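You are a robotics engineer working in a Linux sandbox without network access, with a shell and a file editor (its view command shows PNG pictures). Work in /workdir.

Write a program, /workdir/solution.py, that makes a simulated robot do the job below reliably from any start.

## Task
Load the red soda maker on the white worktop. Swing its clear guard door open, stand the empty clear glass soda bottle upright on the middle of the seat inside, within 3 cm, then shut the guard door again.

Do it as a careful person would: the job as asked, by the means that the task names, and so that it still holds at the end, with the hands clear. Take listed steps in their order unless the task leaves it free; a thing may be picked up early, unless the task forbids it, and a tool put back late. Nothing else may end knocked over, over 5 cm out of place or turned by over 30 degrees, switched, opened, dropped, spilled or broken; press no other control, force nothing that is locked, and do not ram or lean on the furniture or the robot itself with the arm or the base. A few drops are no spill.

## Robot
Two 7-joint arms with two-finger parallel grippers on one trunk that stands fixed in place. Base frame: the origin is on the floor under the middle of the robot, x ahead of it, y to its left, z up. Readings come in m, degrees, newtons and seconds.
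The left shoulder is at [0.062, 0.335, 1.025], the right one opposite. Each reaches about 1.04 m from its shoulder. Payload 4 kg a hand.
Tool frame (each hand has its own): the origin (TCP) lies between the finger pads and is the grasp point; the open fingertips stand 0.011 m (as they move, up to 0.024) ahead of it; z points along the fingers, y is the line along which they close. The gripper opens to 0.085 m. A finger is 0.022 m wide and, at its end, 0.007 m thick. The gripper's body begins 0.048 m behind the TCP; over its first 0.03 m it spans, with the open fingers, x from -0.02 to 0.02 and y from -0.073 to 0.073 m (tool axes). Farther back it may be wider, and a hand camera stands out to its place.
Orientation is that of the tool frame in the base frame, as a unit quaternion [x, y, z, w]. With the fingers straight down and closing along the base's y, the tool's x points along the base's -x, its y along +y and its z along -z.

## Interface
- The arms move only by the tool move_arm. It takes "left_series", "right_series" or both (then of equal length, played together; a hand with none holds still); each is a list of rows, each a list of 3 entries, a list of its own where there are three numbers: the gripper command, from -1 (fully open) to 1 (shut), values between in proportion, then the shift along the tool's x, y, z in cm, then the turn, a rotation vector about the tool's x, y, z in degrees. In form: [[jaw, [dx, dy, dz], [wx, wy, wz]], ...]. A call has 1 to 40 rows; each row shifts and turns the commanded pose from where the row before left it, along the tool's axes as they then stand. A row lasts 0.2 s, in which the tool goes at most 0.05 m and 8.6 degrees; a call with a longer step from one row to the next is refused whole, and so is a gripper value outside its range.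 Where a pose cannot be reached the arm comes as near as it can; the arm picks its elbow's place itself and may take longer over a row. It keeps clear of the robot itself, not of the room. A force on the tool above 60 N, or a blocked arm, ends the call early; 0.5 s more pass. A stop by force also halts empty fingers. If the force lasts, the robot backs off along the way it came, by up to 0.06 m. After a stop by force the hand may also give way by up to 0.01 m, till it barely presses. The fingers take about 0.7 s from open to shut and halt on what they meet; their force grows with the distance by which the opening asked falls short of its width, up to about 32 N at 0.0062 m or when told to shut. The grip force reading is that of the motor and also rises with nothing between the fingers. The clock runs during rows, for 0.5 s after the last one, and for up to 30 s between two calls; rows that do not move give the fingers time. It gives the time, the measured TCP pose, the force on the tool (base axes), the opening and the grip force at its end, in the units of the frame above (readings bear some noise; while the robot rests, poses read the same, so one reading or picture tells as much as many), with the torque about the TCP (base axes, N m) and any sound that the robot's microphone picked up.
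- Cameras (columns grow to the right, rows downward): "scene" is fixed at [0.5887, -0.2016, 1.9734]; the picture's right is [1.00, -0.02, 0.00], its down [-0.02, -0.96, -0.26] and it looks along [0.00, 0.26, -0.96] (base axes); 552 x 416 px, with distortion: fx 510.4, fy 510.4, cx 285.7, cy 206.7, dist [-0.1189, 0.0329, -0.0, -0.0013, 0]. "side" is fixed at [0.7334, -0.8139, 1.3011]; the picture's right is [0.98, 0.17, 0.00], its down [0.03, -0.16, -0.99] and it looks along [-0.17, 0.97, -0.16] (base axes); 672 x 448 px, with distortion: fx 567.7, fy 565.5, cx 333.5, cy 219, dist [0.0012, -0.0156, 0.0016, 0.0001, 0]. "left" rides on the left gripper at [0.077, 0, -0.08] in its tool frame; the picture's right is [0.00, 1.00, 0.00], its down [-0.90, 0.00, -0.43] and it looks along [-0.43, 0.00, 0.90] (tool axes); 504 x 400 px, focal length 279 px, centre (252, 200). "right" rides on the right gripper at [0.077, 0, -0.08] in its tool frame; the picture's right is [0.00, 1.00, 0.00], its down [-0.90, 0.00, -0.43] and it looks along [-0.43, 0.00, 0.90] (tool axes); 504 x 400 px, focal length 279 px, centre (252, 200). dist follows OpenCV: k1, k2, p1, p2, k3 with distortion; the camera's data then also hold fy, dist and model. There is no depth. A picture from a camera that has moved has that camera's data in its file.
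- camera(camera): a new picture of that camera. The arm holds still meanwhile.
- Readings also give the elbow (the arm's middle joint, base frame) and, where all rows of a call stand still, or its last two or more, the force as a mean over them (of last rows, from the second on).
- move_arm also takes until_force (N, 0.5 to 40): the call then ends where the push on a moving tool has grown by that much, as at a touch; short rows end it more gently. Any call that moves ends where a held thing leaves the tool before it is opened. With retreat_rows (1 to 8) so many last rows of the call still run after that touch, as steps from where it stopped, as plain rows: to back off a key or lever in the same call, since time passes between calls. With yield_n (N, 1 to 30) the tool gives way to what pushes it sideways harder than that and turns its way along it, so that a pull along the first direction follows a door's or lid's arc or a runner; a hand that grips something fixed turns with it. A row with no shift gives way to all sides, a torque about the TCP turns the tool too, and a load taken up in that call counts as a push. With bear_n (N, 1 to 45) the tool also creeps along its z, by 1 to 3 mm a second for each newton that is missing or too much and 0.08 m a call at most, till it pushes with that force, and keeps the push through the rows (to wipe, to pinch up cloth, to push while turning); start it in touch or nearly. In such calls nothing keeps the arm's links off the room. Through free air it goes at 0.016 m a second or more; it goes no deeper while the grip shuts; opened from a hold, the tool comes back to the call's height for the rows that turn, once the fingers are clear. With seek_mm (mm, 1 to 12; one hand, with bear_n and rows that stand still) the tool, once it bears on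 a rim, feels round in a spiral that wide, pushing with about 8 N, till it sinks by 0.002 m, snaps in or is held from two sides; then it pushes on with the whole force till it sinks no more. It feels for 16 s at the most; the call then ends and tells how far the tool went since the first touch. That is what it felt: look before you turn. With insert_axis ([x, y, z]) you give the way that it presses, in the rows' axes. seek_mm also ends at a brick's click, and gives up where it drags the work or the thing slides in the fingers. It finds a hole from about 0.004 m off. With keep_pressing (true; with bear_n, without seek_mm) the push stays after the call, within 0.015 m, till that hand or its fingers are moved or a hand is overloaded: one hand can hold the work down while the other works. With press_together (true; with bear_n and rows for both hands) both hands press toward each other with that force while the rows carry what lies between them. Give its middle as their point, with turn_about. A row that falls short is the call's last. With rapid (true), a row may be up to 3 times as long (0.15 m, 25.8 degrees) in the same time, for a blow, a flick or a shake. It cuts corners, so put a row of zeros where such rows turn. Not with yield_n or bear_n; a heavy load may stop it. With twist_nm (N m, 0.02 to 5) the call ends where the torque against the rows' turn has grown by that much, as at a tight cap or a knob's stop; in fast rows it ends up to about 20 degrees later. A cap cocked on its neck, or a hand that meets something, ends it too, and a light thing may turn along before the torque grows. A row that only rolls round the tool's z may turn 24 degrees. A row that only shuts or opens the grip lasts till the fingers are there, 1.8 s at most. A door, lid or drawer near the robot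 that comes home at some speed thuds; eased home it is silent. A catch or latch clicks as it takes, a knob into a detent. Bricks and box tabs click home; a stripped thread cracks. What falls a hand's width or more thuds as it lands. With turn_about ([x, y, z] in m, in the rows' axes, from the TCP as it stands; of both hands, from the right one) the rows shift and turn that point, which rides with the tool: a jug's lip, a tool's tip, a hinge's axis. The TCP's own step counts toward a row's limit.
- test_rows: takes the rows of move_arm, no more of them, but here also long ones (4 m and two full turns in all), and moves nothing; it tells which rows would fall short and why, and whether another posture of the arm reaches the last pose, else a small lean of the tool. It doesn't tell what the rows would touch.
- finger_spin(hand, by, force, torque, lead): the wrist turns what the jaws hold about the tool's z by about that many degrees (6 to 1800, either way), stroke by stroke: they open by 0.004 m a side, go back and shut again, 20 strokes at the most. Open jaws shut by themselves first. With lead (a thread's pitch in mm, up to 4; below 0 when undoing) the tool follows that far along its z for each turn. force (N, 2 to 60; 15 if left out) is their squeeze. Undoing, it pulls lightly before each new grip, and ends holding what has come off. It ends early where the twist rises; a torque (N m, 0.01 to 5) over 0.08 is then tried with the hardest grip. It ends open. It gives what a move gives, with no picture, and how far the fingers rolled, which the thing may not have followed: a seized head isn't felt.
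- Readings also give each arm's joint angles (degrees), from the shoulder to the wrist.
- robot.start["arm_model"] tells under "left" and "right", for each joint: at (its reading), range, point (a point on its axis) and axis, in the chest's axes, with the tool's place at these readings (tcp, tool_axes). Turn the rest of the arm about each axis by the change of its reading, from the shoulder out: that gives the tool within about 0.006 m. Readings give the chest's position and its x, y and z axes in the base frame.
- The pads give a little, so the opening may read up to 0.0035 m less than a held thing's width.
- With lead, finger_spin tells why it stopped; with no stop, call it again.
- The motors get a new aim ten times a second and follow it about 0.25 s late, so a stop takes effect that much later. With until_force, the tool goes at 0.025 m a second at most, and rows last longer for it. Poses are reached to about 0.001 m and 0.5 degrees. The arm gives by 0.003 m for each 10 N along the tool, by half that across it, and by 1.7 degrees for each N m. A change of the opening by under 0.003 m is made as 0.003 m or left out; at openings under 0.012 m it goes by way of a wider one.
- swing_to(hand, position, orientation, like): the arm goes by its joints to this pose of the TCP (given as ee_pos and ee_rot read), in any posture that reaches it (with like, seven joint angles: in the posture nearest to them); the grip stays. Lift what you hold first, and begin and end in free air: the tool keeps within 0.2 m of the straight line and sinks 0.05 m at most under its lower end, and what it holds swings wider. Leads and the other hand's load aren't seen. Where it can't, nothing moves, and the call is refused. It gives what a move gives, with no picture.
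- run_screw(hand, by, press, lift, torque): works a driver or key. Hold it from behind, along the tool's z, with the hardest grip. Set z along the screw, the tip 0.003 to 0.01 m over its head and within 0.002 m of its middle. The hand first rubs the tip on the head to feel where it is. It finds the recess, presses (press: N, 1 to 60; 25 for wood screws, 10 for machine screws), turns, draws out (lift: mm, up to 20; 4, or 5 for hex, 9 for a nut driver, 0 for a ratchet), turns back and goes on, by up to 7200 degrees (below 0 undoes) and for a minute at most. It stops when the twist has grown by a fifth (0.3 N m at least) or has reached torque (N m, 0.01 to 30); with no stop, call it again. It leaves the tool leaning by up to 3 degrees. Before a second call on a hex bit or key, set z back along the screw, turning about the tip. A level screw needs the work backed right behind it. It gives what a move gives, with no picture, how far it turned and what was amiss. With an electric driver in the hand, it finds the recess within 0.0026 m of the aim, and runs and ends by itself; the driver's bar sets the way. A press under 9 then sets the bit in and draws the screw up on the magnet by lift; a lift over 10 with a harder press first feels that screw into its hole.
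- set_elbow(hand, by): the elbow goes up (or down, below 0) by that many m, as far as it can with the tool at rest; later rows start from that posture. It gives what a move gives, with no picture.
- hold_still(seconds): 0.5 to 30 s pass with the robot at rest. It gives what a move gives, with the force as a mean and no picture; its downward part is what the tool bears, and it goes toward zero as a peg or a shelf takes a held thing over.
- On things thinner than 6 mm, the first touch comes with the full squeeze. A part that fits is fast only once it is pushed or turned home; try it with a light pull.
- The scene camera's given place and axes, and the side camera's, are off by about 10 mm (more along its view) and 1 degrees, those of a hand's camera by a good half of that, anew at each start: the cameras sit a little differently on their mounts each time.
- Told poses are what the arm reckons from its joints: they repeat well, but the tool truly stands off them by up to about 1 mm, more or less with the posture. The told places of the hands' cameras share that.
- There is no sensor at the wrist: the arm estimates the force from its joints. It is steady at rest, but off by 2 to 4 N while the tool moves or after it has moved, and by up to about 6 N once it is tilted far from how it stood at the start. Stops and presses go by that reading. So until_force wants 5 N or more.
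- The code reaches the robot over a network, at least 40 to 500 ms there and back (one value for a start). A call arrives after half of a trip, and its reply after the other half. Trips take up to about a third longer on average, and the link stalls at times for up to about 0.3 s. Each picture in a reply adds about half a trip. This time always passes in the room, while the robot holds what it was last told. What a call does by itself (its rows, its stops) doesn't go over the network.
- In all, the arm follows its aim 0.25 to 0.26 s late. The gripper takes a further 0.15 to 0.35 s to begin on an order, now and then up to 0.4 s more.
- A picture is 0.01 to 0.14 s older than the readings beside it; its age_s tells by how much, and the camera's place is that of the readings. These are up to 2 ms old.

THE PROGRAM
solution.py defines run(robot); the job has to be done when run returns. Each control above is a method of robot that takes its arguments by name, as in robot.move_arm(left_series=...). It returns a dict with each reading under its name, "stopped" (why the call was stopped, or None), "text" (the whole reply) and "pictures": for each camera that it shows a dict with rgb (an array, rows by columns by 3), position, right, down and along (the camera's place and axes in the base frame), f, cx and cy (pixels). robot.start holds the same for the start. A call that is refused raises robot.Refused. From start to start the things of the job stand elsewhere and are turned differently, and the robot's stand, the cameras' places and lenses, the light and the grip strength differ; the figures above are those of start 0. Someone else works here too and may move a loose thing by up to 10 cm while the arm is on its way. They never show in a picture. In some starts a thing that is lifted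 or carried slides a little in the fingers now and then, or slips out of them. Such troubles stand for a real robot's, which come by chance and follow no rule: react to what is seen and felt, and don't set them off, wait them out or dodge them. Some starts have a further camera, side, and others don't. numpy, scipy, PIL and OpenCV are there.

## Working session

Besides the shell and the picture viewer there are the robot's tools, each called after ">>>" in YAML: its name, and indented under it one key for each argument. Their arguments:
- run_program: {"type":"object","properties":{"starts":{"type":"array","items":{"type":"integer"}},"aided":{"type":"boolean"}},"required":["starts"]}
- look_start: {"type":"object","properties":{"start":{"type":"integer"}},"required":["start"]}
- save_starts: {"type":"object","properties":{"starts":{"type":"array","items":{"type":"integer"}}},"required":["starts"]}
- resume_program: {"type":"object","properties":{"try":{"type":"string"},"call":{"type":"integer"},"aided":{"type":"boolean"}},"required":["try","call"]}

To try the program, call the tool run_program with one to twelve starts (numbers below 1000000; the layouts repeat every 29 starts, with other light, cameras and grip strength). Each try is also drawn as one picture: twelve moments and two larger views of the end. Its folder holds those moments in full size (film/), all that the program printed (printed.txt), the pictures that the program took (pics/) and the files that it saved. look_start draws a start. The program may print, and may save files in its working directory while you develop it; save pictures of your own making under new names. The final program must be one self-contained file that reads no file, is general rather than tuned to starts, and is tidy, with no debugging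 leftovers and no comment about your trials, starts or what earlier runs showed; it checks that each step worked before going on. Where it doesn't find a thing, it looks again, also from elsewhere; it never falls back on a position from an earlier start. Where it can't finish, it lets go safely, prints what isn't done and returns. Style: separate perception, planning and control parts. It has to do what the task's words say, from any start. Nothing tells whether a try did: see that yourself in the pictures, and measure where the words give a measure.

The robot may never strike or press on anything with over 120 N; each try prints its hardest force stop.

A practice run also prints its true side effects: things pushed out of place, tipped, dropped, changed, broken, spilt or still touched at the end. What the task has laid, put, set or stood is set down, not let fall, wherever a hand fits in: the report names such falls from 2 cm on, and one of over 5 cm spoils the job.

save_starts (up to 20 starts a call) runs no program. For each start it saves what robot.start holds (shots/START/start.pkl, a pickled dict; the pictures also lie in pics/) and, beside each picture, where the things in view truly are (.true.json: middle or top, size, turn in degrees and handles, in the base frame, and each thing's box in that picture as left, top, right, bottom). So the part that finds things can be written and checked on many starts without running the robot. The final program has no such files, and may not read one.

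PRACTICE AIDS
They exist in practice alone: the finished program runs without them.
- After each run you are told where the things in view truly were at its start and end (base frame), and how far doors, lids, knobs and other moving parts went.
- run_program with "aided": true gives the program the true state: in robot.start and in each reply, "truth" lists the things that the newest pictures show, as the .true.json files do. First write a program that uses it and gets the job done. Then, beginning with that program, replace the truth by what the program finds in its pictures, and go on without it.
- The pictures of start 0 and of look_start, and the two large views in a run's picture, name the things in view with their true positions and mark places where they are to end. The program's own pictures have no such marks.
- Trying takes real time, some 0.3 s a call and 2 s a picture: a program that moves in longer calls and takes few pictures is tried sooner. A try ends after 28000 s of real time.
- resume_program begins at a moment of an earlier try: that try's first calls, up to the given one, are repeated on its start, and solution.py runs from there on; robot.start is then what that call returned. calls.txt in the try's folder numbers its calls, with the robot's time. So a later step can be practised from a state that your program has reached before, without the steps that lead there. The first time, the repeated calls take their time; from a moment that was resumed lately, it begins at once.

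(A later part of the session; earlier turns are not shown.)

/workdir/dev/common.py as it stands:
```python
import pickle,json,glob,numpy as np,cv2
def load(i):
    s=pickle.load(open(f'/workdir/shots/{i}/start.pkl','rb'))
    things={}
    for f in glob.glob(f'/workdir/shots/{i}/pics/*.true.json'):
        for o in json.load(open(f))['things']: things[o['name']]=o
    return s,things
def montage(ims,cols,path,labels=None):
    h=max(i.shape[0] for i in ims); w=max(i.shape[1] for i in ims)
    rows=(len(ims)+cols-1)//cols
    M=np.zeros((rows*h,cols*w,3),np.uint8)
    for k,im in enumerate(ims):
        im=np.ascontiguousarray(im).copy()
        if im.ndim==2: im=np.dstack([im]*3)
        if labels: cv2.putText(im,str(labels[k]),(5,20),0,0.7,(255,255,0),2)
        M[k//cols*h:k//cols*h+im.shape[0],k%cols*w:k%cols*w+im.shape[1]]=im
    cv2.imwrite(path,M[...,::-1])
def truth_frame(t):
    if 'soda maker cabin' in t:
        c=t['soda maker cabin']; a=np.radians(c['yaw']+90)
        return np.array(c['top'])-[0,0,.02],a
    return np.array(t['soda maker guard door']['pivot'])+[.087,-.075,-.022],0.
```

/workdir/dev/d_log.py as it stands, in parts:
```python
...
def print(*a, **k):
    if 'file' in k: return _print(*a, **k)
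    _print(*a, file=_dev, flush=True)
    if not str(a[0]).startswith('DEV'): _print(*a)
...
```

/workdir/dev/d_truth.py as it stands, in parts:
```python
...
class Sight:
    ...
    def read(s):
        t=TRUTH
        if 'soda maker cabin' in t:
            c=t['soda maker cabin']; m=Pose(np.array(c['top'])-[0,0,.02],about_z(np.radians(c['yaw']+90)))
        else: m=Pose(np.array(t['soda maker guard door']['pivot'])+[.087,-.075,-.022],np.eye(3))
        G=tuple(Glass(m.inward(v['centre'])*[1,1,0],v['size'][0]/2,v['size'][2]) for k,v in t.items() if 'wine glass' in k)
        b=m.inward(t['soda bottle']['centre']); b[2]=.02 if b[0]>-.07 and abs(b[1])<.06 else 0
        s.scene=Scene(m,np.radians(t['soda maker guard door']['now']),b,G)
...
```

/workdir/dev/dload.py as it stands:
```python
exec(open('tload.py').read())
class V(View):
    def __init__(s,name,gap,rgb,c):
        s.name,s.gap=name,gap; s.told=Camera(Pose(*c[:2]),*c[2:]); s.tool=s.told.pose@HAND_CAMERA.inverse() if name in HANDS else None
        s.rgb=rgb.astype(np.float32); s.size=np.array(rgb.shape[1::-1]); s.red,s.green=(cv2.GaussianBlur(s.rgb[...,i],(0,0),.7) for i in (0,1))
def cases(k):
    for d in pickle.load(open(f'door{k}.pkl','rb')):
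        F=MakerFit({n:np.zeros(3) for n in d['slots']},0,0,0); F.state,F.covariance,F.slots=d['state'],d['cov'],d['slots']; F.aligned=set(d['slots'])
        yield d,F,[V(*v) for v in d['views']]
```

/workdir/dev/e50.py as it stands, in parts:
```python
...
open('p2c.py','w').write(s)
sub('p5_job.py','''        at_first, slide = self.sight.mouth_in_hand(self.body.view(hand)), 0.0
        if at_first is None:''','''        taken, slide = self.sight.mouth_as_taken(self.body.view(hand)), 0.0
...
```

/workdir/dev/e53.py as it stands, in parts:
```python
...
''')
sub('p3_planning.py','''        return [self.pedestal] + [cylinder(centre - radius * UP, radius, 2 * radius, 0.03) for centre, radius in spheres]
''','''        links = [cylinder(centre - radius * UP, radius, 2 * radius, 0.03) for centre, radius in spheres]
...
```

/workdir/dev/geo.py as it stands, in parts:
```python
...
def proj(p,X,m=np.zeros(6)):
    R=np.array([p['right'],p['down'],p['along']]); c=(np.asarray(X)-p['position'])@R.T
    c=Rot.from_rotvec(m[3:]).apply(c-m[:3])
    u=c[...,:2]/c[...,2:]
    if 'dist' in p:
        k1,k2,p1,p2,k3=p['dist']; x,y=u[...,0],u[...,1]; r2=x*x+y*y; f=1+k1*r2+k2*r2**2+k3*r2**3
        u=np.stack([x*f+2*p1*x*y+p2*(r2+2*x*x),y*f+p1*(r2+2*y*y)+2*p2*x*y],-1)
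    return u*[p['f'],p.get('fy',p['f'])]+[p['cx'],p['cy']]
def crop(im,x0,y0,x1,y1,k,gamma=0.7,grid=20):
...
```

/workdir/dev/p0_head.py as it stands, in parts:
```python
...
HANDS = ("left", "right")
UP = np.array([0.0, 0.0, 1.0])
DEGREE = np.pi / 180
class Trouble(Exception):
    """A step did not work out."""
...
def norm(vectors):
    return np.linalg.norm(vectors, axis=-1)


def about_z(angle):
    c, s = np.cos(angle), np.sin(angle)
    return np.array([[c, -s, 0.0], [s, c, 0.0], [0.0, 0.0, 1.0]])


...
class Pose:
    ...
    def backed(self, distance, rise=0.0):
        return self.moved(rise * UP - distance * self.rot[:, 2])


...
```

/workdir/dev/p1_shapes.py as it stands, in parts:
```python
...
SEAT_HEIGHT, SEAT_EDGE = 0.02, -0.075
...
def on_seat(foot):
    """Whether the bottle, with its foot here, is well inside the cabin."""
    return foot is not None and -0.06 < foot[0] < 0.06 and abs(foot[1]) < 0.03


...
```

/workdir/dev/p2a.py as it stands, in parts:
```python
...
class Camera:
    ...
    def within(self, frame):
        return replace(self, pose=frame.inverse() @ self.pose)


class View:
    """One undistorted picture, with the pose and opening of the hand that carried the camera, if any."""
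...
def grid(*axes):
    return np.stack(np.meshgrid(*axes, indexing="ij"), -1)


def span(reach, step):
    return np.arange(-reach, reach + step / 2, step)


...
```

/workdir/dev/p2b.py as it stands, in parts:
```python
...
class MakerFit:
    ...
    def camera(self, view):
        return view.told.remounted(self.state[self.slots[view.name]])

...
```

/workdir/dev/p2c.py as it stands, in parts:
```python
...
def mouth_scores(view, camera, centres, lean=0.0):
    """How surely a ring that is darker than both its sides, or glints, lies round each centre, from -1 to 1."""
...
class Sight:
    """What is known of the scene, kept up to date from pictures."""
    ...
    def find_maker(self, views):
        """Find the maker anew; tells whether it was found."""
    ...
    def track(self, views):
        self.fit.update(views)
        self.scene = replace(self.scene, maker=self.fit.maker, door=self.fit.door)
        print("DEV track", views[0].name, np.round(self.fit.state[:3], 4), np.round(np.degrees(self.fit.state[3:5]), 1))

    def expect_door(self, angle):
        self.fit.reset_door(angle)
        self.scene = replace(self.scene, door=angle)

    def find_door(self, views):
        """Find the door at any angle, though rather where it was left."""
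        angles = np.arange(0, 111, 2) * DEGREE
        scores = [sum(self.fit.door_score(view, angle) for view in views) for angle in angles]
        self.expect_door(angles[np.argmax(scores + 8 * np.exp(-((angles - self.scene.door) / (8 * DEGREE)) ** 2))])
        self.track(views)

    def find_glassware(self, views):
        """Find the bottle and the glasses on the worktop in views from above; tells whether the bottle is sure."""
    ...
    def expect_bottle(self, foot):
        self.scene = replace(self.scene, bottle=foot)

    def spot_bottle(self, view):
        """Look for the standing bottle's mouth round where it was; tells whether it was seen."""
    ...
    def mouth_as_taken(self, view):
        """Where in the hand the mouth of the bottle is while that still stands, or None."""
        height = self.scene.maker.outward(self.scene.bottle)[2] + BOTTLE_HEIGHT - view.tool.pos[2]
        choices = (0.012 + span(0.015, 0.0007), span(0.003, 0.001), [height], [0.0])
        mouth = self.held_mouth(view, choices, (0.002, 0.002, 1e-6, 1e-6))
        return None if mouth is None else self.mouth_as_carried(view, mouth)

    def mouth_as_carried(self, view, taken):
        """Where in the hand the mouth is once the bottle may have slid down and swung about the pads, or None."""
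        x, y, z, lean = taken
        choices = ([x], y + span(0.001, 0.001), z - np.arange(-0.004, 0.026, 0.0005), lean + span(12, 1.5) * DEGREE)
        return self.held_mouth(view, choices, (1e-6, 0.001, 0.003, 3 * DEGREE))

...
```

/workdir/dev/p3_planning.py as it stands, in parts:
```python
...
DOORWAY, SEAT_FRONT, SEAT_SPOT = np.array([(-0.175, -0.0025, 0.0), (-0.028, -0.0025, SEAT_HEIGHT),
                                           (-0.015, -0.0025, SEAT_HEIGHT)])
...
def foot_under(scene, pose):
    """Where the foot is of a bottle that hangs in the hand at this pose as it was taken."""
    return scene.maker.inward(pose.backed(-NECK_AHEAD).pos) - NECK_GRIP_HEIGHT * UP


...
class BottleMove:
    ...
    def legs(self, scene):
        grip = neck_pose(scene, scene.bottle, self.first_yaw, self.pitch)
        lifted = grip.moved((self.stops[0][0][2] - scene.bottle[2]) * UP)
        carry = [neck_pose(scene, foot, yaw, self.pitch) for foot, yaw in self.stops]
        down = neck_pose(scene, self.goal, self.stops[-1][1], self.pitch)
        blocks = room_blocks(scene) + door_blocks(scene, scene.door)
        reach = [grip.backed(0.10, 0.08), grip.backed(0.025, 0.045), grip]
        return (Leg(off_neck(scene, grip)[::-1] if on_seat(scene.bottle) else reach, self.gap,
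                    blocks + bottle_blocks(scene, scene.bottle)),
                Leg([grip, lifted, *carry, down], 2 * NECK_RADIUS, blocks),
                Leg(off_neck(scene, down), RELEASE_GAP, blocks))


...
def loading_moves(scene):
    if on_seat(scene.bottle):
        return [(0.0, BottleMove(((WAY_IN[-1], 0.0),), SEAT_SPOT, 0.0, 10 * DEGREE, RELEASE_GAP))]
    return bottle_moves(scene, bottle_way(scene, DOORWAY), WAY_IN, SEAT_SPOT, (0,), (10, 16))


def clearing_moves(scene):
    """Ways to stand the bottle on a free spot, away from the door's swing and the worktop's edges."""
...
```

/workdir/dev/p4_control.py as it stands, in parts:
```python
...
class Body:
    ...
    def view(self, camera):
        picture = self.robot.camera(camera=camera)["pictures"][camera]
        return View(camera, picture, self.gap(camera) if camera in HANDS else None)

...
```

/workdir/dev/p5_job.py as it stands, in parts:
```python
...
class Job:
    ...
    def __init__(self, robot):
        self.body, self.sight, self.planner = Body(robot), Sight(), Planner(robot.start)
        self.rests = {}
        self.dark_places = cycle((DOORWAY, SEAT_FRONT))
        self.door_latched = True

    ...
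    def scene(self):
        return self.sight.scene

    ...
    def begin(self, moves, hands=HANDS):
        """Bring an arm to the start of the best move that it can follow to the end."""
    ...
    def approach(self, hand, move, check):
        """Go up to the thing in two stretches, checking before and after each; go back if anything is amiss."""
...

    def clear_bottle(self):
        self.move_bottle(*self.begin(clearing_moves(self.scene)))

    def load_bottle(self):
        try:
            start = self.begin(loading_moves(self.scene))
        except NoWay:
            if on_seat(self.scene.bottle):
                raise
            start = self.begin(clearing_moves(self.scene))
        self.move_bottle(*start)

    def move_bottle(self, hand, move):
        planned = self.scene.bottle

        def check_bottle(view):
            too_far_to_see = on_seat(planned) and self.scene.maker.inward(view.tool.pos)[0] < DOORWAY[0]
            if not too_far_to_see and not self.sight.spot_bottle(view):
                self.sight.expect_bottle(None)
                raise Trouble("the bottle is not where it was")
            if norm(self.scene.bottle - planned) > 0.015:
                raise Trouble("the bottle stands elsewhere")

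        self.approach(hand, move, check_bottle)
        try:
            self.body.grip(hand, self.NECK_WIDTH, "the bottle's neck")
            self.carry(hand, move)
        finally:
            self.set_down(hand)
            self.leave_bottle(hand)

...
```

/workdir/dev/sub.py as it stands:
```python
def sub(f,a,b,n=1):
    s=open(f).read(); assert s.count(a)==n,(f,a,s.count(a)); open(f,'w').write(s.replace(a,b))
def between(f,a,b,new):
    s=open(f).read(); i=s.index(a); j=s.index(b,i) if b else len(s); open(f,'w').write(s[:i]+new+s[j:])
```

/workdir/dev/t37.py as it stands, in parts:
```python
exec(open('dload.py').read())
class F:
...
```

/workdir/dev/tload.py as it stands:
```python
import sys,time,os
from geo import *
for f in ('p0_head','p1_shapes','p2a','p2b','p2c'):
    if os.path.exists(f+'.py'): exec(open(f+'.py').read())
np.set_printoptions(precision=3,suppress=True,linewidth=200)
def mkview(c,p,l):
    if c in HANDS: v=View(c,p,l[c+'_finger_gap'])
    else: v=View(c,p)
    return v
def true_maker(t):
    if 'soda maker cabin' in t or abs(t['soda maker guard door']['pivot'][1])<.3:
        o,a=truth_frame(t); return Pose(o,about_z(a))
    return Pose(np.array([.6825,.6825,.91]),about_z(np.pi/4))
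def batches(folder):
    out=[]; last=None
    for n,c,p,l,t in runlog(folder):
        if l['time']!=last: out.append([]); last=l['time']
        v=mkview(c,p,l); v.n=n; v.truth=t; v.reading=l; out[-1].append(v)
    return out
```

>>> run_program:
  starts: [212,213,214,215,216,217,218,219,220,221,222,223]

```text
start 212: the program ran to its end; ended at 223 s after 129 calls; force stops 0; side effects: none; picture: runs/022_start212/film.png
truly, at the start (base frame, m): soda maker guard door middle [0.883, -0.007, 1.16], turned to 0.0 degrees (shut 0.0, open 110.0); soda bottle middle [0.566, 0.05, 1.035], turned -166.0 degrees; soda maker cabin top [0.965, 0.0, 0.93], turned -90.0 degrees; spotted white wine glass middle [0.675, 0.178, 1.007], turned 143.0 degrees; spotted red wine glass middle [0.675, 0.308, 1.017], turned 15.0 degrees
truly, at the end (base frame, m): soda maker guard door middle [0.883, -0.007, 1.16], turned to 0.0 degrees (shut 0.0, open 110.0); soda bottle middle [0.953, -0.002, 1.055], turned 179.0 degrees
truly, parts that move: soda maker guard door turns from 0 (shut) to 110 (open) degrees: 0 at the start, 0 to 106.6 on the way, 0 at the end; soda maker gas key slides from 0 (shut) to 3 (open) mm: -0 at the start, -0 to -0 on the way, -0 at the end; soda maker clamp lever turns from 0 (shut) to 85 (open) degrees: 0 at the start, 0 to 0 on the way, 0 at the end; polishing mop turns from 0 (shut) to 360 (open) degrees: 0 at the start, 0 to 0 on the way, 0 at the end; soda maker head slides from 0 (shut) to 179 (open) mm: 0 at the start, 0 to 0 on the way, 0 at the end; gas cylinder valve turns from 0 (shut) to 90 (open) degrees: 0 at the start, 0 to 0 on the way, 0 at the end; glass polisher power switch turns from 0 (shut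) to 70 (open) degrees: 0 at the start, 0 to 0 on the way, 0 at the end; left bar cupboard door turns from 0 (shut) to 108 (open) degrees: 0 at the start, 0 to 0 on the way, 0 at the end

start 213: the program ran to its end; ended at 265 s after 131 calls; force stops 0; side effects: none; picture: runs/022_start213/film.png
truly, at the start (base frame, m): soda maker guard door middle [0.883, 0.043, 1.16], turned to 0.0 degrees (shut 0.0, open 110.0); soda bottle middle [0.728, -0.193, 1.035], turned -5.0 degrees; soda maker cabin top [0.965, 0.05, 0.93], turned -90.0 degrees; spotted white wine glass middle [0.675, 0.212, 1.007], turned 143.0 degrees; spotted red wine glass middle [0.675, 0.342, 1.017], turned 15.0 degrees
truly, at the end (base frame, m): soda maker guard door middle [0.883, 0.043, 1.16], turned to 0.0 degrees (shut 0.0, open 110.0); soda bottle middle [0.955, 0.048, 1.055], turned 26.0 degrees
truly, parts that move: soda maker guard door turns from 0 (shut) to 110 (open) degrees: 0 at the start, 0 to 106.4 on the way, 0 at the end; soda maker gas key slides from 0 (shut) to 3 (open) mm: -0 at the start, -0 to -0 on the way, -0 at the end; soda maker clamp lever turns from 0 (shut) to 85 (open) degrees: 0 at the start, 0 to 0 on the way, 0 at the end; polishing mop turns from 0 (shut) to 360 (open) degrees: 0 at the start, 0 to 0 on the way, 0 at the end; soda maker head slides from 0 (shut) to 179 (open) mm: 0 at the start, 0 to 0 on the way, 0 at the end; gas cylinder valve turns from 0 (shut) to 90 (open) degrees: 0 at the start, 0 to 0 on the way, 0 at the end; glass polisher power switch turns from 0 (shut) to 70 (open) degrees: 0 at the start, 0 to 0 on the way, 0 at the end

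start 214: the program ran to its end; ended at 310 s after 169 calls; force stops 0; side effects: none; picture: runs/022_start214/film.png
truly, at the start (base frame, m): soda maker guard door middle [0.883, 0.043, 1.16], turned to 0.0 degrees (shut 0.0, open 110.0); soda bottle middle [0.675, -0.045, 1.035], turned -169.0 degrees; soda maker cabin top [0.965, 0.05, 0.93], turned -90.0 degrees; spotted white wine glass middle [0.675, 0.11, 1.007], turned 143.0 degrees; spotted red wine glass middle [0.675, 0.24, 1.017], turned 15.0 degrees
truly, at the end (base frame, m): soda maker guard door middle [0.883, 0.043, 1.16], turned to 0.0 degrees (shut 0.0, open 110.0); soda bottle middle [0.952, 0.048, 1.055], turned -149.0 degrees
truly, parts that move: soda maker guard door turns from 0 (shut) to 110 (open) degrees: 0 at the start, 0 to 107.2 on the way, 0 at the end; soda maker gas key slides from 0 (shut) to 3 (open) mm: -0 at the start, -0 to -0 on the way, -0 at the end; soda maker clamp lever turns from 0 (shut) to 85 (open) degrees: 0 at the start, 0 to 0 on the way, 0 at the end; polishing mop turns from 0 (shut) to 360 (open) degrees: 0 at the start, 0 to 0 on the way, 0 at the end; soda maker head slides from 0 (shut) to 179 (open) mm: 0 at the start, 0 to 0 on the way, 0 at the end; gas cylinder valve turns from 0 (shut) to 90 (open) degrees: 0 at the start, 0 to 0 on the way, 0 at the end; glass polisher power switch turns from 0 (shut) to 70 (open) degrees: 0 at the start, 0 to 0 on the way, 0 at the end
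Looking again: the left arm was stopped (stopped in row 5 (left hand): the held thing left the tool; the commanded pose is now the measured one).

start 215: the program ran to its end; ended at 247 s after 129 calls; force stops 0; side effects: none; picture: runs/022_start215/film.png
truly, at the start (base frame, m): soda maker guard door middle [0.833, -0.007, 1.16], turned to 0.0 degrees (shut 0.0, open 110.0); soda bottle middle [0.613, -0.107, 1.035], turned 0.0 degrees; soda maker cabin top [0.915, 0.0, 0.93], turned -90.0 degrees; spotted red wine glass middle [0.625, 0.167, 1.017], turned 15.0 degrees; spotted white wine glass middle [0.625, 0.037, 1.007], turned 143.0 degrees
truly, at the end (base frame, m): soda maker guard door middle [0.833, -0.007, 1.16], turned to 0.0 degrees (shut 0.0, open 110.0); soda bottle middle [0.902, -0.003, 1.055], turned 0.0 degrees
truly, parts that move: soda maker guard door turns from 0 (shut) to 110 (open) degrees: 0 at the start, 0 to 106.8 on the way, 0 at the end; soda maker gas key slides from 0 (shut) to 3 (open) mm: -0 at the start, -0 to -0 on the way, -0 at the end; soda maker clamp lever turns from 0 (shut) to 85 (open) degrees: 0 at the start, 0 to 0 on the way, 0 at the end; polishing mop turns from 0 (shut) to 360 (open) degrees: 0 at the start, 0 to 0 on the way, 0 at the end; glass polisher power switch turns from 0 (shut) to 70 (open) degrees: 0 at the start, 0 to 0 on the way, 0 at the end; soda maker head slides from 0 (shut) to 179 (open) mm: 0 at the start, 0 to 0 on the way, 0 at the end; gas cylinder valve turns from 0 (shut) to 90 (open) degrees: 0 at the start, 0 to 0 on the way, 0 at the end

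start 216: the program ran to its end; ended at 243 s after 134 calls; force stops 0; side effects: none; picture: runs/022_start216/film.png
truly, at the start (base frame, m): soda maker guard door middle [0.833, -0.007, 1.16], turned to 0.0 degrees (shut 0.0, open 110.0); soda bottle middle [0.711, -0.269, 1.035], turned -102.0 degrees; soda maker cabin top [0.915, 0.0, 0.93], turned -90.0 degrees; spotted red wine glass middle [0.625, 0.162, 1.017], turned 15.0 degrees; spotted white wine glass middle [0.625, 0.032, 1.007], turned 143.0 degrees
truly, at the end (base frame, m): soda maker guard door middle [0.833, -0.007, 1.16], turned to 0.0 degrees (shut 0.0, open 110.0); soda bottle middle [0.903, -0.004, 1.055], turned -87.0 degrees
truly, parts that move: soda maker guard door turns from 0 (shut) to 110 (open) degrees: 0 at the start, 0 to 106.1 on the way, 0 at the end; soda maker gas key slides from 0 (shut) to 3 (open) mm: -0 at the start, -0 to -0 on the way, -0 at the end; soda maker clamp lever turns from 0 (shut) to 85 (open) degrees: 0 at the start, 0 to 0 on the way, 0 at the end; polishing mop turns from 0 (shut) to 360 (open) degrees: 0 at the start, 0 to 0 on the way, 0 at the end; glass polisher power switch turns from 0 (shut) to 70 (open) degrees: 0 at the start, 0 to 0 on the way, 0 at the end; soda maker head slides from 0 (shut) to 179 (open) mm: 0 at the start, 0 to 0 on the way, 0 at the end; gas cylinder valve turns from 0 (shut) to 90 (open) degrees: 0 at the start, 0 to 0 on the way, 0 at the end; tap spout turns from 0 (shut) to 60 (open) degrees: 0 at the start, 0 to 0 on the way, 0 at the end

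start 217: the program ran to its end; ended at 231 s after 132 calls; force stops 0; side effects: none; picture: runs/022_start217/film.png
truly, at the start (base frame, m): soda maker guard door middle [0.833, -0.007, 1.16], turned to 0.0 degrees (shut 0.0, open 110.0); soda bottle middle [0.661, -0.172, 1.035], turned 79.0 degrees; soda maker cabin top [0.915, 0.0, 0.93], turned -90.0 degrees; spotted white wine glass middle [0.625, 0.141, 1.007], turned 143.0 degrees; spotted red wine glass middle [0.625, 0.271, 1.017], turned 15.0 degrees
truly, at the end (base frame, m): soda maker guard door middle [0.833, -0.007, 1.16], turned to 0.0 degrees (shut 0.0, open 110.0); soda bottle middle [0.902, -0.004, 1.055], turned 76.0 degrees
truly, parts that move: soda maker guard door turns from 0 (shut) to 110 (open) degrees: 0 at the start, 0 to 107.1 on the way, 0 at the end; soda maker gas key slides from 0 (shut) to 3 (open) mm: -0 at the start, -0 to -0 on the way, -0 at the end; soda maker clamp lever turns from 0 (shut) to 85 (open) degrees: 0 at the start, 0 to 0 on the way, 0 at the end; polishing mop turns from 0 (shut) to 360 (open) degrees: 0 at the start, 0 to 0 on the way, 0 at the end; glass polisher power switch turns from 0 (shut) to 70 (open) degrees: 0 at the start, 0 to 0 on the way, 0 at the end; soda maker head slides from 0 (shut) to 179 (open) mm: 0 at the start, 0 to 0 on the way, 0 at the end; gas cylinder valve turns from 0 (shut) to 90 (open) degrees: 0 at the start, 0 to 0 on the way, 0 at the end

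start 218: the program ran to its end; ended at 637 s after 327 calls; force stops 0; side effects: none; picture: runs/022_start218/film.png
truly, at the start (base frame, m): soda maker guard door middle [0.883, -0.007, 1.16], turned to 0.0 degrees (shut 0.0, open 110.0); soda bottle middle [0.64, 0.02, 1.035], turned 176.0 degrees; soda maker cabin top [0.965, 0.0, 0.93], turned -90.0 degrees
truly, at the end (base frame, m): soda maker guard door middle [0.883, -0.007, 1.16], turned to 0.0 degrees (shut 0.0, open 110.0); soda bottle middle [0.955, -0.002, 1.055], turned -170.0 degrees
truly, parts that move: soda maker guard door turns from 0 (shut) to 110 (open) degrees: 0 at the start, 0 to 108.1 on the way, 0 at the end; soda maker gas key slides from 0 (shut) to 3 (open) mm: -0 at the start, -0 to -0 on the way, -0 at the end; soda maker clamp lever turns from 0 (shut) to 85 (open) degrees: 0 at the start, 0 to 0 on the way, 0 at the end; polishing mop turns from 0 (shut) to 360 (open) degrees: 0 at the start, 0 to 0 on the way, 0 at the end; soda maker head slides from 0 (shut) to 179 (open) mm: 0 at the start, 0 to 0 on the way, 0 at the end; gas cylinder valve turns from 0 (shut) to 90 (open) degrees: 0 at the start, 0 to 0 on the way, 0 at the end; glass polisher power switch turns from 0 (shut) to 70 (open) degrees: 0 at the start, 0 to 0 on the way, 0 at the end
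Looking again: the bottle is not where it was.
Looking again: the bottle is not where it was.
Looking again: the bottle is not where it was.
Looking again: the bottle is not where it was.
Looking again: the bottle is not where it was.
Looking again: the bottle is not where it was.
Looking again: the bottle is not where it was.

start 219: the program ran to its end; ended at 245 s after 135 calls; force stops 0; side effects: none; picture: runs/022_start219/film.png
truly, at the start (base frame, m): soda maker guard door middle [0.833, -0.057, 1.16], turned to 0.0 degrees (shut 0.0, open 110.0); soda bottle middle [0.685, -0.187, 1.035], turned -90.0 degrees; soda maker cabin top [0.915, -0.05, 0.93], turned -90.0 degrees; spotted white wine glass middle [0.558, 0.17, 1.007], turned 143.0 degrees; spotted red wine glass middle [0.558, 0.3, 1.017], turned 15.0 degrees
truly, at the end (base frame, m): soda maker guard door middle [0.833, -0.057, 1.16], turned to 0.0 degrees (shut 0.0, open 110.0); soda bottle middle [0.903, -0.052, 1.055], turned -89.0 degrees; spotted red wine glass middle [0.558, 0.3, 1.017], turned 15.0 degrees
truly, parts that move: soda maker guard door turns from 0 (shut) to 110 (open) degrees: 0 at the start, 0 to 104.8 on the way, 0 at the end; soda maker gas key slides from 0 (shut) to 3 (open) mm: -0 at the start, -0 to -0 on the way, -0 at the end; soda maker clamp lever turns from 0 (shut) to 85 (open) degrees: 0 at the start, 0 to 0 on the way, 0 at the end; polishing mop turns from 0 (shut) to 360 (open) degrees: 0 at the start, 0 to 0 on the way, 0 at the end; glass polisher power switch turns from 0 (shut) to 70 (open) degrees: 0 at the start, 0 to 0 on the way, 0 at the end; soda maker head slides from 0 (shut) to 179 (open) mm: 0 at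 the start, 0 to 0 on the way, 0 at the end; gas cylinder valve turns from 0 (shut) to 90 (open) degrees: 0 at the start, 0 to 0 on the way, 0 at the end

start 220: the program ran to its end; ended at 380 s after 180 calls; force stops 0; side effects: none; picture: runs/022_start220/film.png
truly, at the start (base frame, m): soda maker guard door middle [0.833, -0.007, 1.16], turned to 0.0 degrees (shut 0.0, open 110.0); soda bottle middle [0.695, 0.161, 1.035], turned 98.0 degrees; soda maker cabin top [0.915, 0.0, 0.93], turned -90.0 degrees; spotted white wine glass middle [0.582, 0.22, 1.007], turned 143.0 degrees; spotted red wine glass middle [0.582, 0.35, 1.017], turned 15.0 degrees
truly, at the end (base frame, m): soda maker guard door middle [0.833, -0.007, 1.16], turned to 0.0 degrees (shut 0.0, open 110.0); soda bottle middle [0.903, -0.003, 1.055], turned 98.0 degrees; spotted red wine glass middle [0.582, 0.35, 1.017], turned 15.0 degrees
truly, parts that move: soda maker guard door turns from 0 (shut) to 110 (open) degrees: 0 at the start, 0 to 105.6 on the way, 0 at the end; soda maker gas key slides from 0 (shut) to 3 (open) mm: -0 at the start, -0 to -0 on the way, -0 at the end; soda maker clamp lever turns from 0 (shut) to 85 (open) degrees: 0 at the start, 0 to 0 on the way, 0 at the end; soda maker head slides from 0 (shut) to 179 (open) mm: 0 at the start, 0 to 0 on the way, 0 at the end; polishing mop turns from 0 (shut) to 360 (open) degrees: 0 at the start, 0 to 0 on the way, 0 at the end; glass polisher power switch turns from 0 (shut) to 70 (open) degrees: 0 at the start, 0 to 0 on the way, 0 at the end; gas cylinder valve turns from 0 (shut) to 90 (open) degrees: 0 at the start, 0 to 0 on the way, 0 at the end; left bar cupboard door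 turns from 0 (shut) to 108 (open) degrees: 0 at the start, 0 to 0 on the way, 0 at the end

start 221: the program ran to its end; ended at 254 s after 135 calls; force stops 0; side effects: none; picture: runs/022_start221/film.png
truly, at the start (base frame, m): soda maker guard door middle [0.883, -0.057, 1.16], turned to 0.0 degrees (shut 0.0, open 110.0); soda bottle middle [0.659, -0.221, 1.035], turned -102.0 degrees; soda maker cabin top [0.965, -0.05, 0.93], turned -90.0 degrees; spotted white wine glass middle [0.675, 0.082, 1.007], turned 143.0 degrees; spotted red wine glass middle [0.675, 0.212, 1.017], turned 15.0 degrees
truly, at the end (base frame, m): soda maker guard door middle [0.883, -0.057, 1.16], turned to 0.0 degrees (shut 0.0, open 110.0); soda bottle middle [0.949, -0.053, 1.055], turned -88.0 degrees
truly, parts that move: soda maker guard door turns from 0 (shut) to 110 (open) degrees: 0 at the start, 0 to 105.2 on the way, 0 at the end; soda maker gas key slides from 0 (shut) to 3 (open) mm: -0 at the start, -0 to -0 on the way, -0 at the end; soda maker clamp lever turns from 0 (shut) to 85 (open) degrees: 0 at the start, 0 to 0 on the way, 0 at the end; soda maker head slides from 0 (shut) to 179 (open) mm: 0 at the start, 0 to 0 on the way, 0 at the end; polishing mop turns from 0 (shut) to 360 (open) degrees: 0 at the start, 0 to 0 on the way, 0 at the end; gas cylinder valve turns from 0 (shut) to 90 (open) degrees: 0 at the start, 0 to 0 on the way, 0 at the end; glass polisher power switch turns from 0 (shut) to 70 (open) degrees: 0 at the start, 0 to 0 on the way, 0 at the end
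Looking again: the soda maker is not in sight.

start 222: the program ran to its end; ended at 246 s after 132 calls; force stops 0; side effects: none; picture: runs/022_start222/film.png
truly, at the start (base frame, m): soda maker guard door middle [0.833, -0.007, 1.16], turned to 0.0 degrees (shut 0.0, open 110.0); soda bottle middle [0.795, -0.158, 1.035], turned -8.0 degrees; spotted red wine glass middle [0.625, 0.189, 1.017], turned 15.0 degrees; spotted white wine glass middle [0.625, 0.059, 1.007], turned 143.0 degrees
truly, at the end (base frame, m): soda maker guard door middle [0.833, -0.007, 1.16], turned to 0.0 degrees (shut 0.0, open 110.0); soda bottle middle [0.903, -0.003, 1.055], turned -7.0 degrees
truly, parts that move: soda maker guard door turns from 0 (shut) to 110 (open) degrees: 0 at the start, 0 to 105.4 on the way, 0 at the end; soda maker gas key slides from 0 (shut) to 3 (open) mm: -0 at the start, -0 to -0 on the way, -0 at the end; soda maker clamp lever turns from 0 (shut) to 85 (open) degrees: 0 at the start, 0 to 0 on the way, 0 at the end; polishing mop turns from 0 (shut) to 360 (open) degrees: 0 at the start, 0 to 0 on the way, 0 at the end; glass polisher power switch turns from 0 (shut) to 70 (open) degrees: 0 at the start, 0 to 0 on the way, 0 at the end; gas cylinder valve turns from 0 (shut) to 90 (open) degrees: 0 at the start, 0 to 0 on the way, 0 at the end; soda maker head slides from 0 (shut) to 179 (open) mm: 0 at the start, 0 to 0 on the way, 0 at the end

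start 223: the program ran to its end; ended at 238 s after 135 calls; force stops 0; side effects: none; picture: runs/022_start223/film.png
truly, at the start (base frame, m): soda maker guard door middle [0.833, -0.007, 1.16], turned to 0.0 degrees (shut 0.0, open 110.0); soda bottle middle [0.605, 0.037, 1.035], turned 170.0 degrees; soda maker cabin top [0.915, 0.0, 0.93], turned -90.0 degrees; spotted white wine glass middle [0.574, 0.22, 1.007], turned 143.0 degrees; spotted red wine glass middle [0.574, 0.35, 1.017], turned 15.0 degrees
truly, at the end (base frame, m): soda maker guard door middle [0.833, -0.007, 1.16], turned to 0.0 degrees (shut 0.0, open 110.0); soda bottle middle [0.901, -0.003, 1.055], turned -177.0 degrees; spotted red wine glass middle [0.574, 0.35, 1.017], turned 15.0 degrees
truly, parts that move: soda maker guard door turns from 0 (shut) to 110 (open) degrees: 0 at the start, 0 to 105.7 on the way, 0 at the end; soda maker gas key slides from 0 (shut) to 3 (open) mm: -0 at the start, -0 to -0 on the way, -0 at the end; soda maker clamp lever turns from 0 (shut) to 85 (open) degrees: 0 at the start, 0 to 0 on the way, 0 at the end; polishing mop turns from 0 (shut) to 360 (open) degrees: 0 at the start, 0 to 0 on the way, 0 at the end; gas cylinder valve turns from 0 (shut) to 90 (open) degrees: 0 at the start, 0 to 0 on the way, 0 at the end; glass polisher power switch turns from 0 (shut) to 70 (open) degrees: 0 at the start, 0 to 0 on the way, 0 at the end; soda maker head slides from 0 (shut) to 179 (open) mm: 0 at the start, 0 to 0 on the way, 0 at the end
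```

```bash
cd /workdir/runs/022_start218; ls pics | grep png | tr '\n' ' ' | cut -c1-2500; echo; sed -n '1,6p;40,75p' calls.txt | cut -c1-120; cat pics/$(ls pics | grep json | sed -n 20p)
```

```text
000_left.png 000_right.png 000_scene.png 000_side.png 001_scene.png 002_right.png 003_left.png 004_side.png 013_scene.png 014_right.png 015_left.png 016_side.png 021_left.png 031_right.png 042_left.png 045_left.png 047_left.png 061_scene.png 062_right.png 063_left.png 064_side.png 069_left.png 078_right.png 089_left.png 096_scene.png 097_right.png 098_left.png 099_side.png 104_left.png 112_right.png 123_left.png 129_scene.png 130_right.png 131_left.png 132_side.png 136_left.png 144_right.png 155_left.png 160_scene.png 161_right.png 162_left.png 163_side.png 167_left.png 175_right.png 185_left.png 191_scene.png 192_right.png 193_left.png 194_side.png 198_left.png 206_right.png 216_left.png 222_scene.png 223_right.png 224_left.png 225_side.png 229_left.png 237_right.png 247_left.png 252_scene.png 253_right.png 254_left.png 255_side.png 259_left.png 266_right.png 276_left.png 282_scene.png 283_right.png 284_left.png 285_side.png 289_left.png 296_right.png 306_left.png 308_left.png 310_left.png 312_left.png 314_left.png 317_left.png 319_left.png 321_left.png 323_left.png 325_left.png 327_left.png 329_left.png 331_left.png 335_left.png 343_scene.png 344_right.png 345_left.png 346_side.png 351_left.png 353_left.png 355_left.png 367_scene.png 368_right.png 369_left.png 370_side.png 

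1 0.1 s camera
2 0.3 s camera
3 0.6 s camera
4 0.8 s camera
5 7.7 s swing_to
6 10.5 s swing_to
40 84.4 s move_arm
41 86.4 s move_arm
42 88.5 s move_arm
43 91.3 s move_arm
44 93.4 s move_arm
45 95.8 s swing_to
46 98.2 s swing_to
47 98.3 s camera
48 98.7 s camera
49 98.9 s camera
50 99.1 s camera
51 103.7 s swing_to
52 106.6 s swing_to
53 107.0 s test_rows
54 107.1 s camera
55 110.4 s swing_to
56 113.3 s swing_to
57 116.0 s swing_to
58 118.6 s swing_to
59 121.2 s swing_to
60 121.3 s test_rows
61 121.5 s camera
62 130.6 s swing_to
63 133.2 s swing_to
64 135.8 s swing_to
65 138.6 s swing_to
66 141.3 s swing_to
67 144.1 s swing_to
68 144.2 s test_rows
69 145.5 s move_arm
70 145.7 s camera
71 147.4 s move_arm
72 150.3 s swing_to
73 153.0 s swing_to
74 155.8 s swing_to
75 156.0 s camera
{"position": [0.2907, 0.3892, 1.4996], "right": [-0.5683, -0.8228, -0.0017], "down": [-0.5844, 0.4051, -0.7032], "along": [0.5792, -0.3986, -0.711], "f": 278.9, "cx": 252.0, "cy": 200.0, "age_s": 0.027}
```

View /workdir/runs/022_start218/film.png

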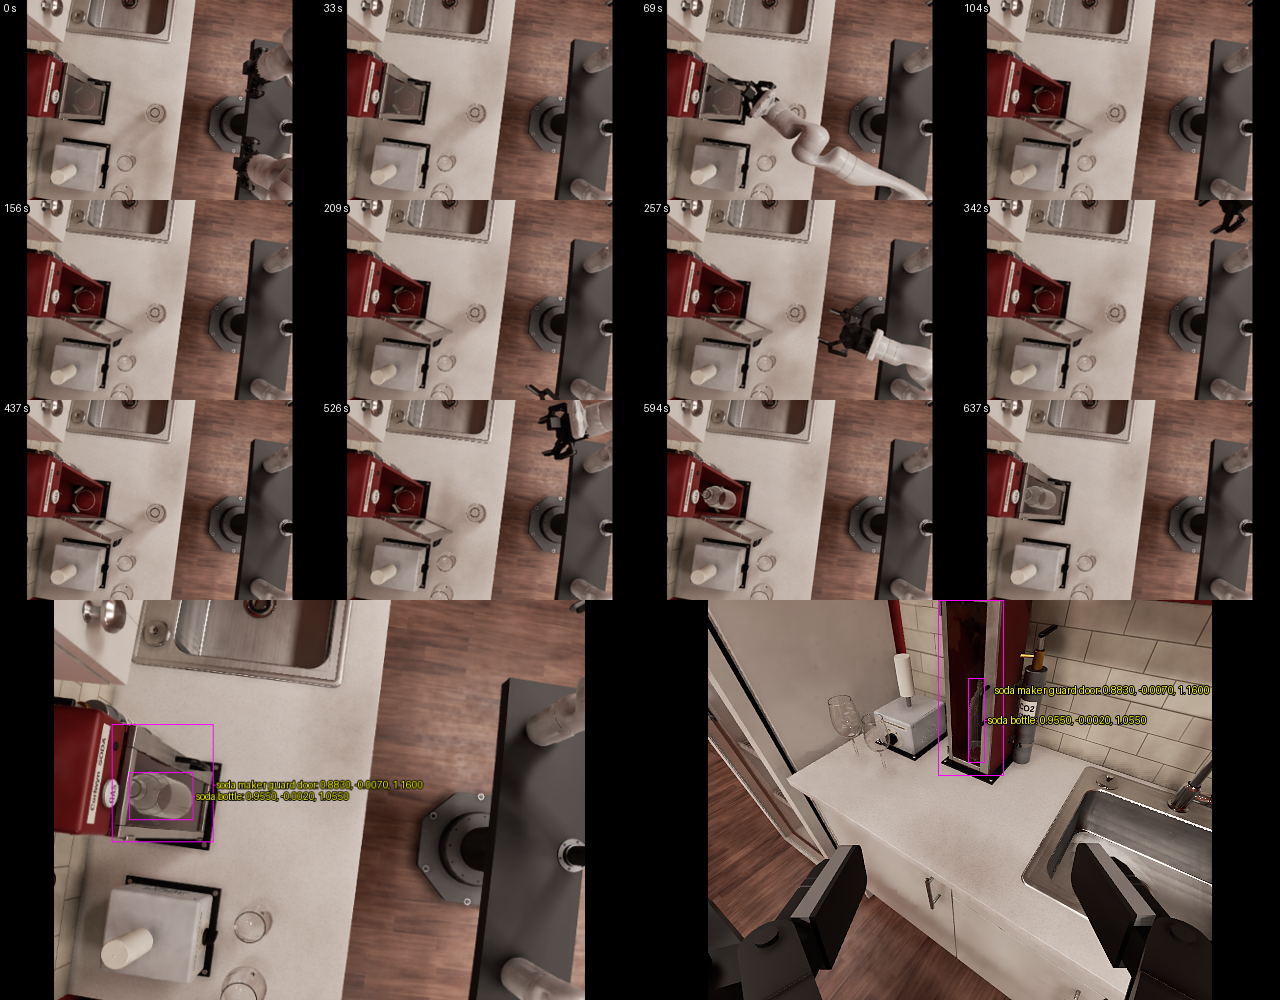

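```bash
cd /workdir/dev; cat > t38.py <<'EOF'
from geo import *
import json
D='/workdir/runs/022_start218/pics/'
ims=[]
for n in ('089_left','123_left','276_left','306_left'):
    im=cv2.imread(D+n+'.png')[...,::-1]; p=json.load(open(D+n+'.json'))
    uv=proj(p,np.array([.64,.02,1.16])); print(n,p['position'],uv.round())
    ims.append(crop(im,162,110,342,260,3,0.8,20))
cv2.imwrite('/workdir/view/a.png',cv2.cvtColor(np.vstack([np.hstack(ims[:2]),np.hstack(ims[2:])]),cv2.COLOR_RGB2BGR))
EOF
python t38.py
```

```text
089_left [0.4707, 0.0676, 1.3378] [254. 248.]
123_left [0.4698, 0.068, 1.3377] [254. 249.]
276_left [0.4691, 0.068, 1.3389] [254. 248.]
306_left [0.4727, 0.0678, 1.3384] [255. 252.]
```

View /workdir/view/a.png

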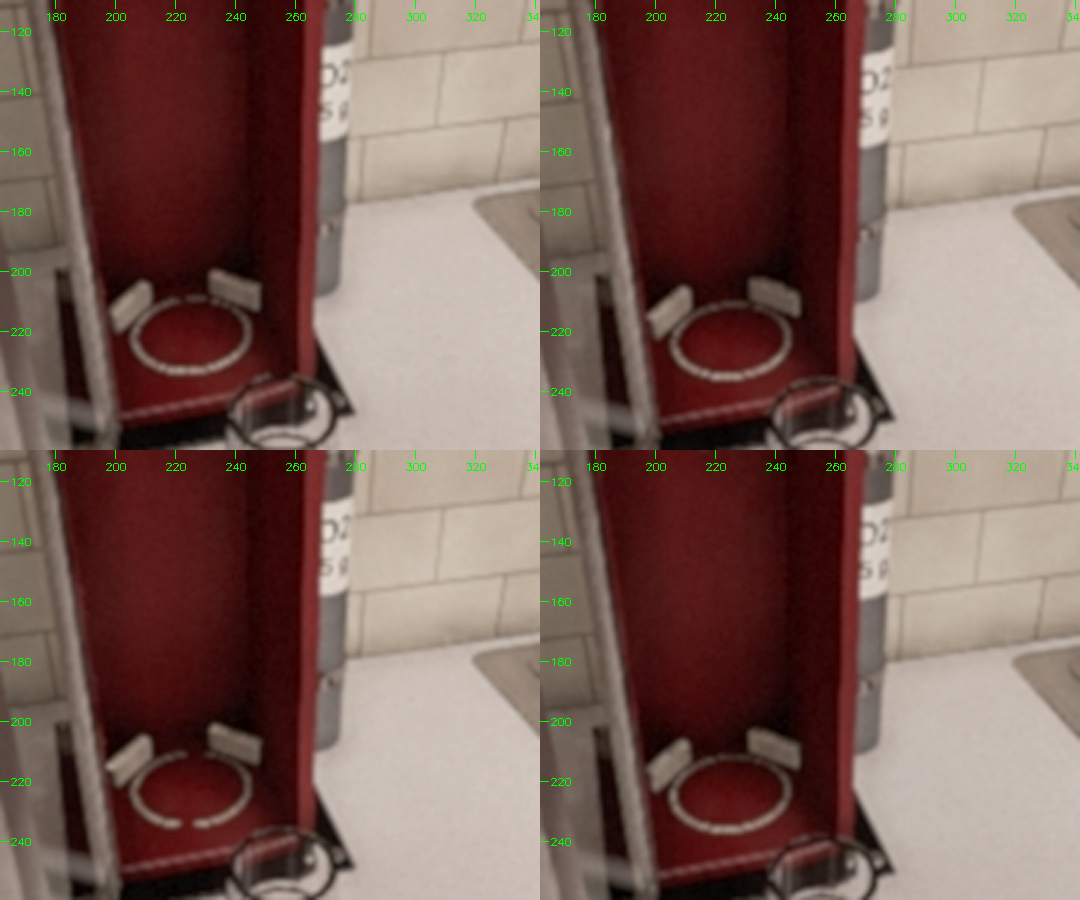

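```bash
cd /workdir/dev; cat > t39.py <<'EOF'
exec(open('dload.py').read())
import json,io,contextlib
D=sys.argv[1]+'/pics/'
def vw(n,gap=.085):
    p=json.load(open(D+n+'.json')); p['rgb']=cv2.imread(D+n+'.png')[...,::-1]; c=n.split('_')[1]
    return View(c,p,gap if c in HANDS else None)
S=Sight()
with contextlib.redirect_stdout(io.StringIO()):
    S.find_maker([vw(n) for n in ('001_scene','002_right','003_left','004_side')]); V4=[vw(n) for n in ('013_scene','014_right','015_left','016_side')]; S.find_maker(V4); S.find_door(V4)
    S.expect_door(105*DEGREE); S.find_door([vw(n) for n in ('061_scene','062_right','063_left','064_side')])
    L=[vw('069_left'),vw('078_right')]
    for v in L: S.track([v])
S.find_glassware(L); b=S.scene.bottle
for n in ('089_left','123_left','155_left','185_left','216_left','247_left','276_left','306_left','308_left','310_left'):
    v=vw(n)
    with contextlib.redirect_stdout(io.StringIO()): S.track([v])
    print(n,end=' '); S.spot_bottle(v)
S.HELD_MOUTH_SURE=-1
def hs(v,m):
    across=-v.tool.rot[:,1]; cam=S.fit.camera(v).within(Pose(v.tool.pos,about_z(np.arctan2(-across[0],across[1]))))
    return round(mouth_scores(v,cam,m[:3]+grid(span(.001,.0005),span(.001,.0005),span(.001,.0005)).reshape(-1,3),m[3]).max(),2)
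v=vw('312_left',.0345); t=S.mouth_as_taken(v); print(t,hs(v,t))
for n in (314,317,319,321,323,325,327,329,331):
    v=vw(f'{n}_left',.0345); m=S.mouth_as_carried(v,t); print(n,hs(v,m),(m-t)*[1e3,1e3,1e3,57.3])
S.expect_bottle(SEAT_HEIGHT*UP+[-.015,0,0]); S.spot_bottle(vw('335_left',.043))
EOF
python t39.py /workdir/runs/022_start218
```

```text
DEV bottle [-0.325  0.021  0.   ] 6.9 1.8 [(array([-0.238,  0.222]), np.float64(6.0)), (array([-0.238,  0.351]), np.float64(3.8))]
089_left DEV mouth 0.57 [-0.327  0.021  0.25 ]
123_left DEV mouth 0.52 [-0.327  0.019  0.25 ]
155_left DEV mouth 0.52 [-0.328  0.021  0.25 ]
185_left DEV mouth 0.52 [-0.328  0.021  0.25 ]
216_left DEV mouth 0.52 [-0.328  0.019  0.25 ]
247_left DEV mouth 0.51 [-0.328  0.02   0.25 ]
276_left DEV mouth 0.55 [-0.328  0.02   0.25 ]
306_left DEV mouth 0.58 [-0.328  0.02   0.25 ]
308_left DEV mouth 0.72 [-0.326  0.02   0.25 ]
310_left DEV mouth 1.04 [-0.327  0.02   0.25 ]
[ 0.013 -0.     0.009  0.023] 0.93
314 0.97 [ 0.    -0.05  -0.16  -0.612]
317 0.81 [ 0.     0.11  -0.304  0.153]
319 0.78 [ 0.     0.134 -0.249 -0.869]
321 0.76 [ 0.     0.088 -0.278 -0.565]
323 0.74 [ 0.     0.036 -0.255 -0.388]
325 0.72 [ 0.     0.037 -0.283 -0.576]
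327 0.69 [ 0.     0.062 -0.348 -0.653]
329 0.67 [ 0.     0.097 -0.307 -0.514]
331 0.68 [ 0.     0.018 -0.298 -0.65 ]
DEV mouth 0.85 [-0.013  0.     0.27 ]
```

```bash
cd /workdir/dev; cat > e55.py <<'EOF'
exec(open('sub.py').read())
sub('p3_planning.py','''grip.backed(0.025, 0.045), grip]
''','''grip.backed(0.025, 0.05), grip]    # over the bottle's top till the last
''')
between('p5_job.py','    def clear_bottle(self):','        self.approach(hand, move, check_bottle)','''    def clear_bottle(self):
        self.move_bottle(*self.begin_at_bottle(clearing_moves(self.scene)))

    def load_bottle(self):
        try:
            start = self.begin_at_bottle(loading_moves(self.scene))
        except NoWay:
            if on_seat(self.scene.bottle):
                raise
            start = self.begin_at_bottle(clearing_moves(self.scene))
        self.move_bottle(*start)

    def begin_at_bottle(self, moves):
        """Begin one of the moves, rather not from a side from which the bottle could not be made out."""
        return self.begin([(cost + self.blind_yaws.count(move.first_yaw), move) for cost, move in moves])

    def move_bottle(self, hand, move):
        planned = self.scene.bottle

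        def check_bottle(view):
            close = norm(foot_under(self.scene, view.tool) - planned) < 0.1
            seen = (close or not on_seat(planned)) and self.sight.spot_bottle(view)
            if close and not seen:
                self.blind_yaws.append(move.first_yaw)
                self.sight.expect_bottle(None)
                raise Trouble("the bottle is not seen where it was")
            if norm(self.scene.bottle - planned) > 0.015:
                raise Trouble("the bottle stands elsewhere")

''')
sub('p5_job.py','''        self.dark_places = cycle((DOORWAY, SEAT_FRONT))
''','''        self.dark_places, self.blind_yaws = cycle((DOORWAY, SEAT_FRONT)), []
''')
EOF
python e55.py; cat > t40.py <<'EOF'
exec(open('dload.py').read())
import json,glob
for R in sys.argv[1:]:
    D=R+'/pics/'; names=sorted(os.path.basename(f)[:-4] for f in glob.glob(D+'*.png'))
    def vw(n,gap=.085):
        p=json.load(open(D+n+'.json')); p['rgb']=cv2.imread(D+n+'.png')[...,::-1]; c=n.split('_')[1]
        return View(c,p,gap if c in HANDS else None)
    k=sum(n.startswith('000') for n in names); S=Sight(); print(R[-3:],end=' ')
    for j in range(1,5):
        if S.find_maker([vw(n) for n in names[k*j:k*j+k]]): break
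EOF
python t40.py ../runs/022_start2* | sed 's/array//g' | cut -c1-130
python - <<'EOF'
import cv2,numpy as np,glob
D='/workdir/runs/022_start221/pics/'
fs=sorted(glob.glob(D+'*.png')); k=sum('/000' in f for f in fs)
ims=[cv2.resize(cv2.imread(f),(330,260)) for f in fs[k:3*k]]
cv2.imwrite('/workdir/view/a.png',np.vstack([np.hstack(ims[:k]),np.hstack(ims[k:])]))
EOF
```

```text
212 DEV maker 108 [162. 330. 400. 362. 182.] [0.964 0.003 0.91  0.005 0.001] [([ 3., -3., -4.]), ([ 0.,  0., -3.])]
213 DEV maker 78 [175. 292. 351. 254. 106.] [ 0.962  0.051  0.911  0.003 -0.004] [([ 2.,  2., -9.]), ([ 5., -2.,  6.])]
214 DEV maker 92 [171. 264. 313. 251. 140.] [ 0.968  0.05   0.91  -0.002  0.004] [([-3.,  2., -7.]), ([  4.,   4., -10.])]
215 DEV maker 59 [ 61. 236. 233. 178.  58.] [ 0.912 -0.003  0.91  -0.002 -0.001] [([ 0., -2., -7.]), ([0., 2., 0.])]
216 DEV maker 93 [230. 340. 391. 203. 119.] [ 0.913  0.002  0.91   0.    -0.003] [([-1., -2., -1.]), ([-4., -1.,  0.])]
217 DEV maker 94 [114. 366. 315. 389. 118.] [0.916 0.002 0.91  0.006 0.003] [([-2.,  7., 12.]), ([3., 5., 6.])]
218 DEV maker 92 [158. 203. 276. 267. 283.] [1.001 0.005 0.911 0.025 0.005] [([-3.,  1., -1.]), ([-4.,  6.,  2.])]
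219 DEV maker 103 [135. 333. 280. 351. 176.] [ 0.922 -0.046  0.91   0.015  0.001] [([0., 3., 0.]), ([ 0., -5.,  5.])]
220 DEV maker 89 [168. 392. 402. 392. 204.] [ 0.914  0.002  0.911 -0.006  0.004] [([ 2.,  1., -4.]), ([-1., -7., -3.])]
221 DEV maker 42 [73. 51. 72. 52. 39.] [ 0.878  0.04   0.911 -0.183 -0.019] [([ -8.,   6., -13.]), ([ 4., -1., -1.])]
DEV maker 53 [104. 106.  96. 152.  86.] [ 1.     0.021  0.91  -0.555  0.003] [([ -8.,   6., -13.]), ([ 4.,  0., -1.])]
222 DEV maker 79 [181. 346. 349. 222. 116.] [0.919 0.001 0.911 0.001 0.003] [([ 2.,  1., -3.]), ([-6., -1., -6.])]
223 DEV maker 114 [122. 288. 255. 266. 177.] [ 0.911 -0.002  0.911 -0.011 -0.   ] [([-3., -4.,  6.]), ([-1.,  6.,  2.])]
```

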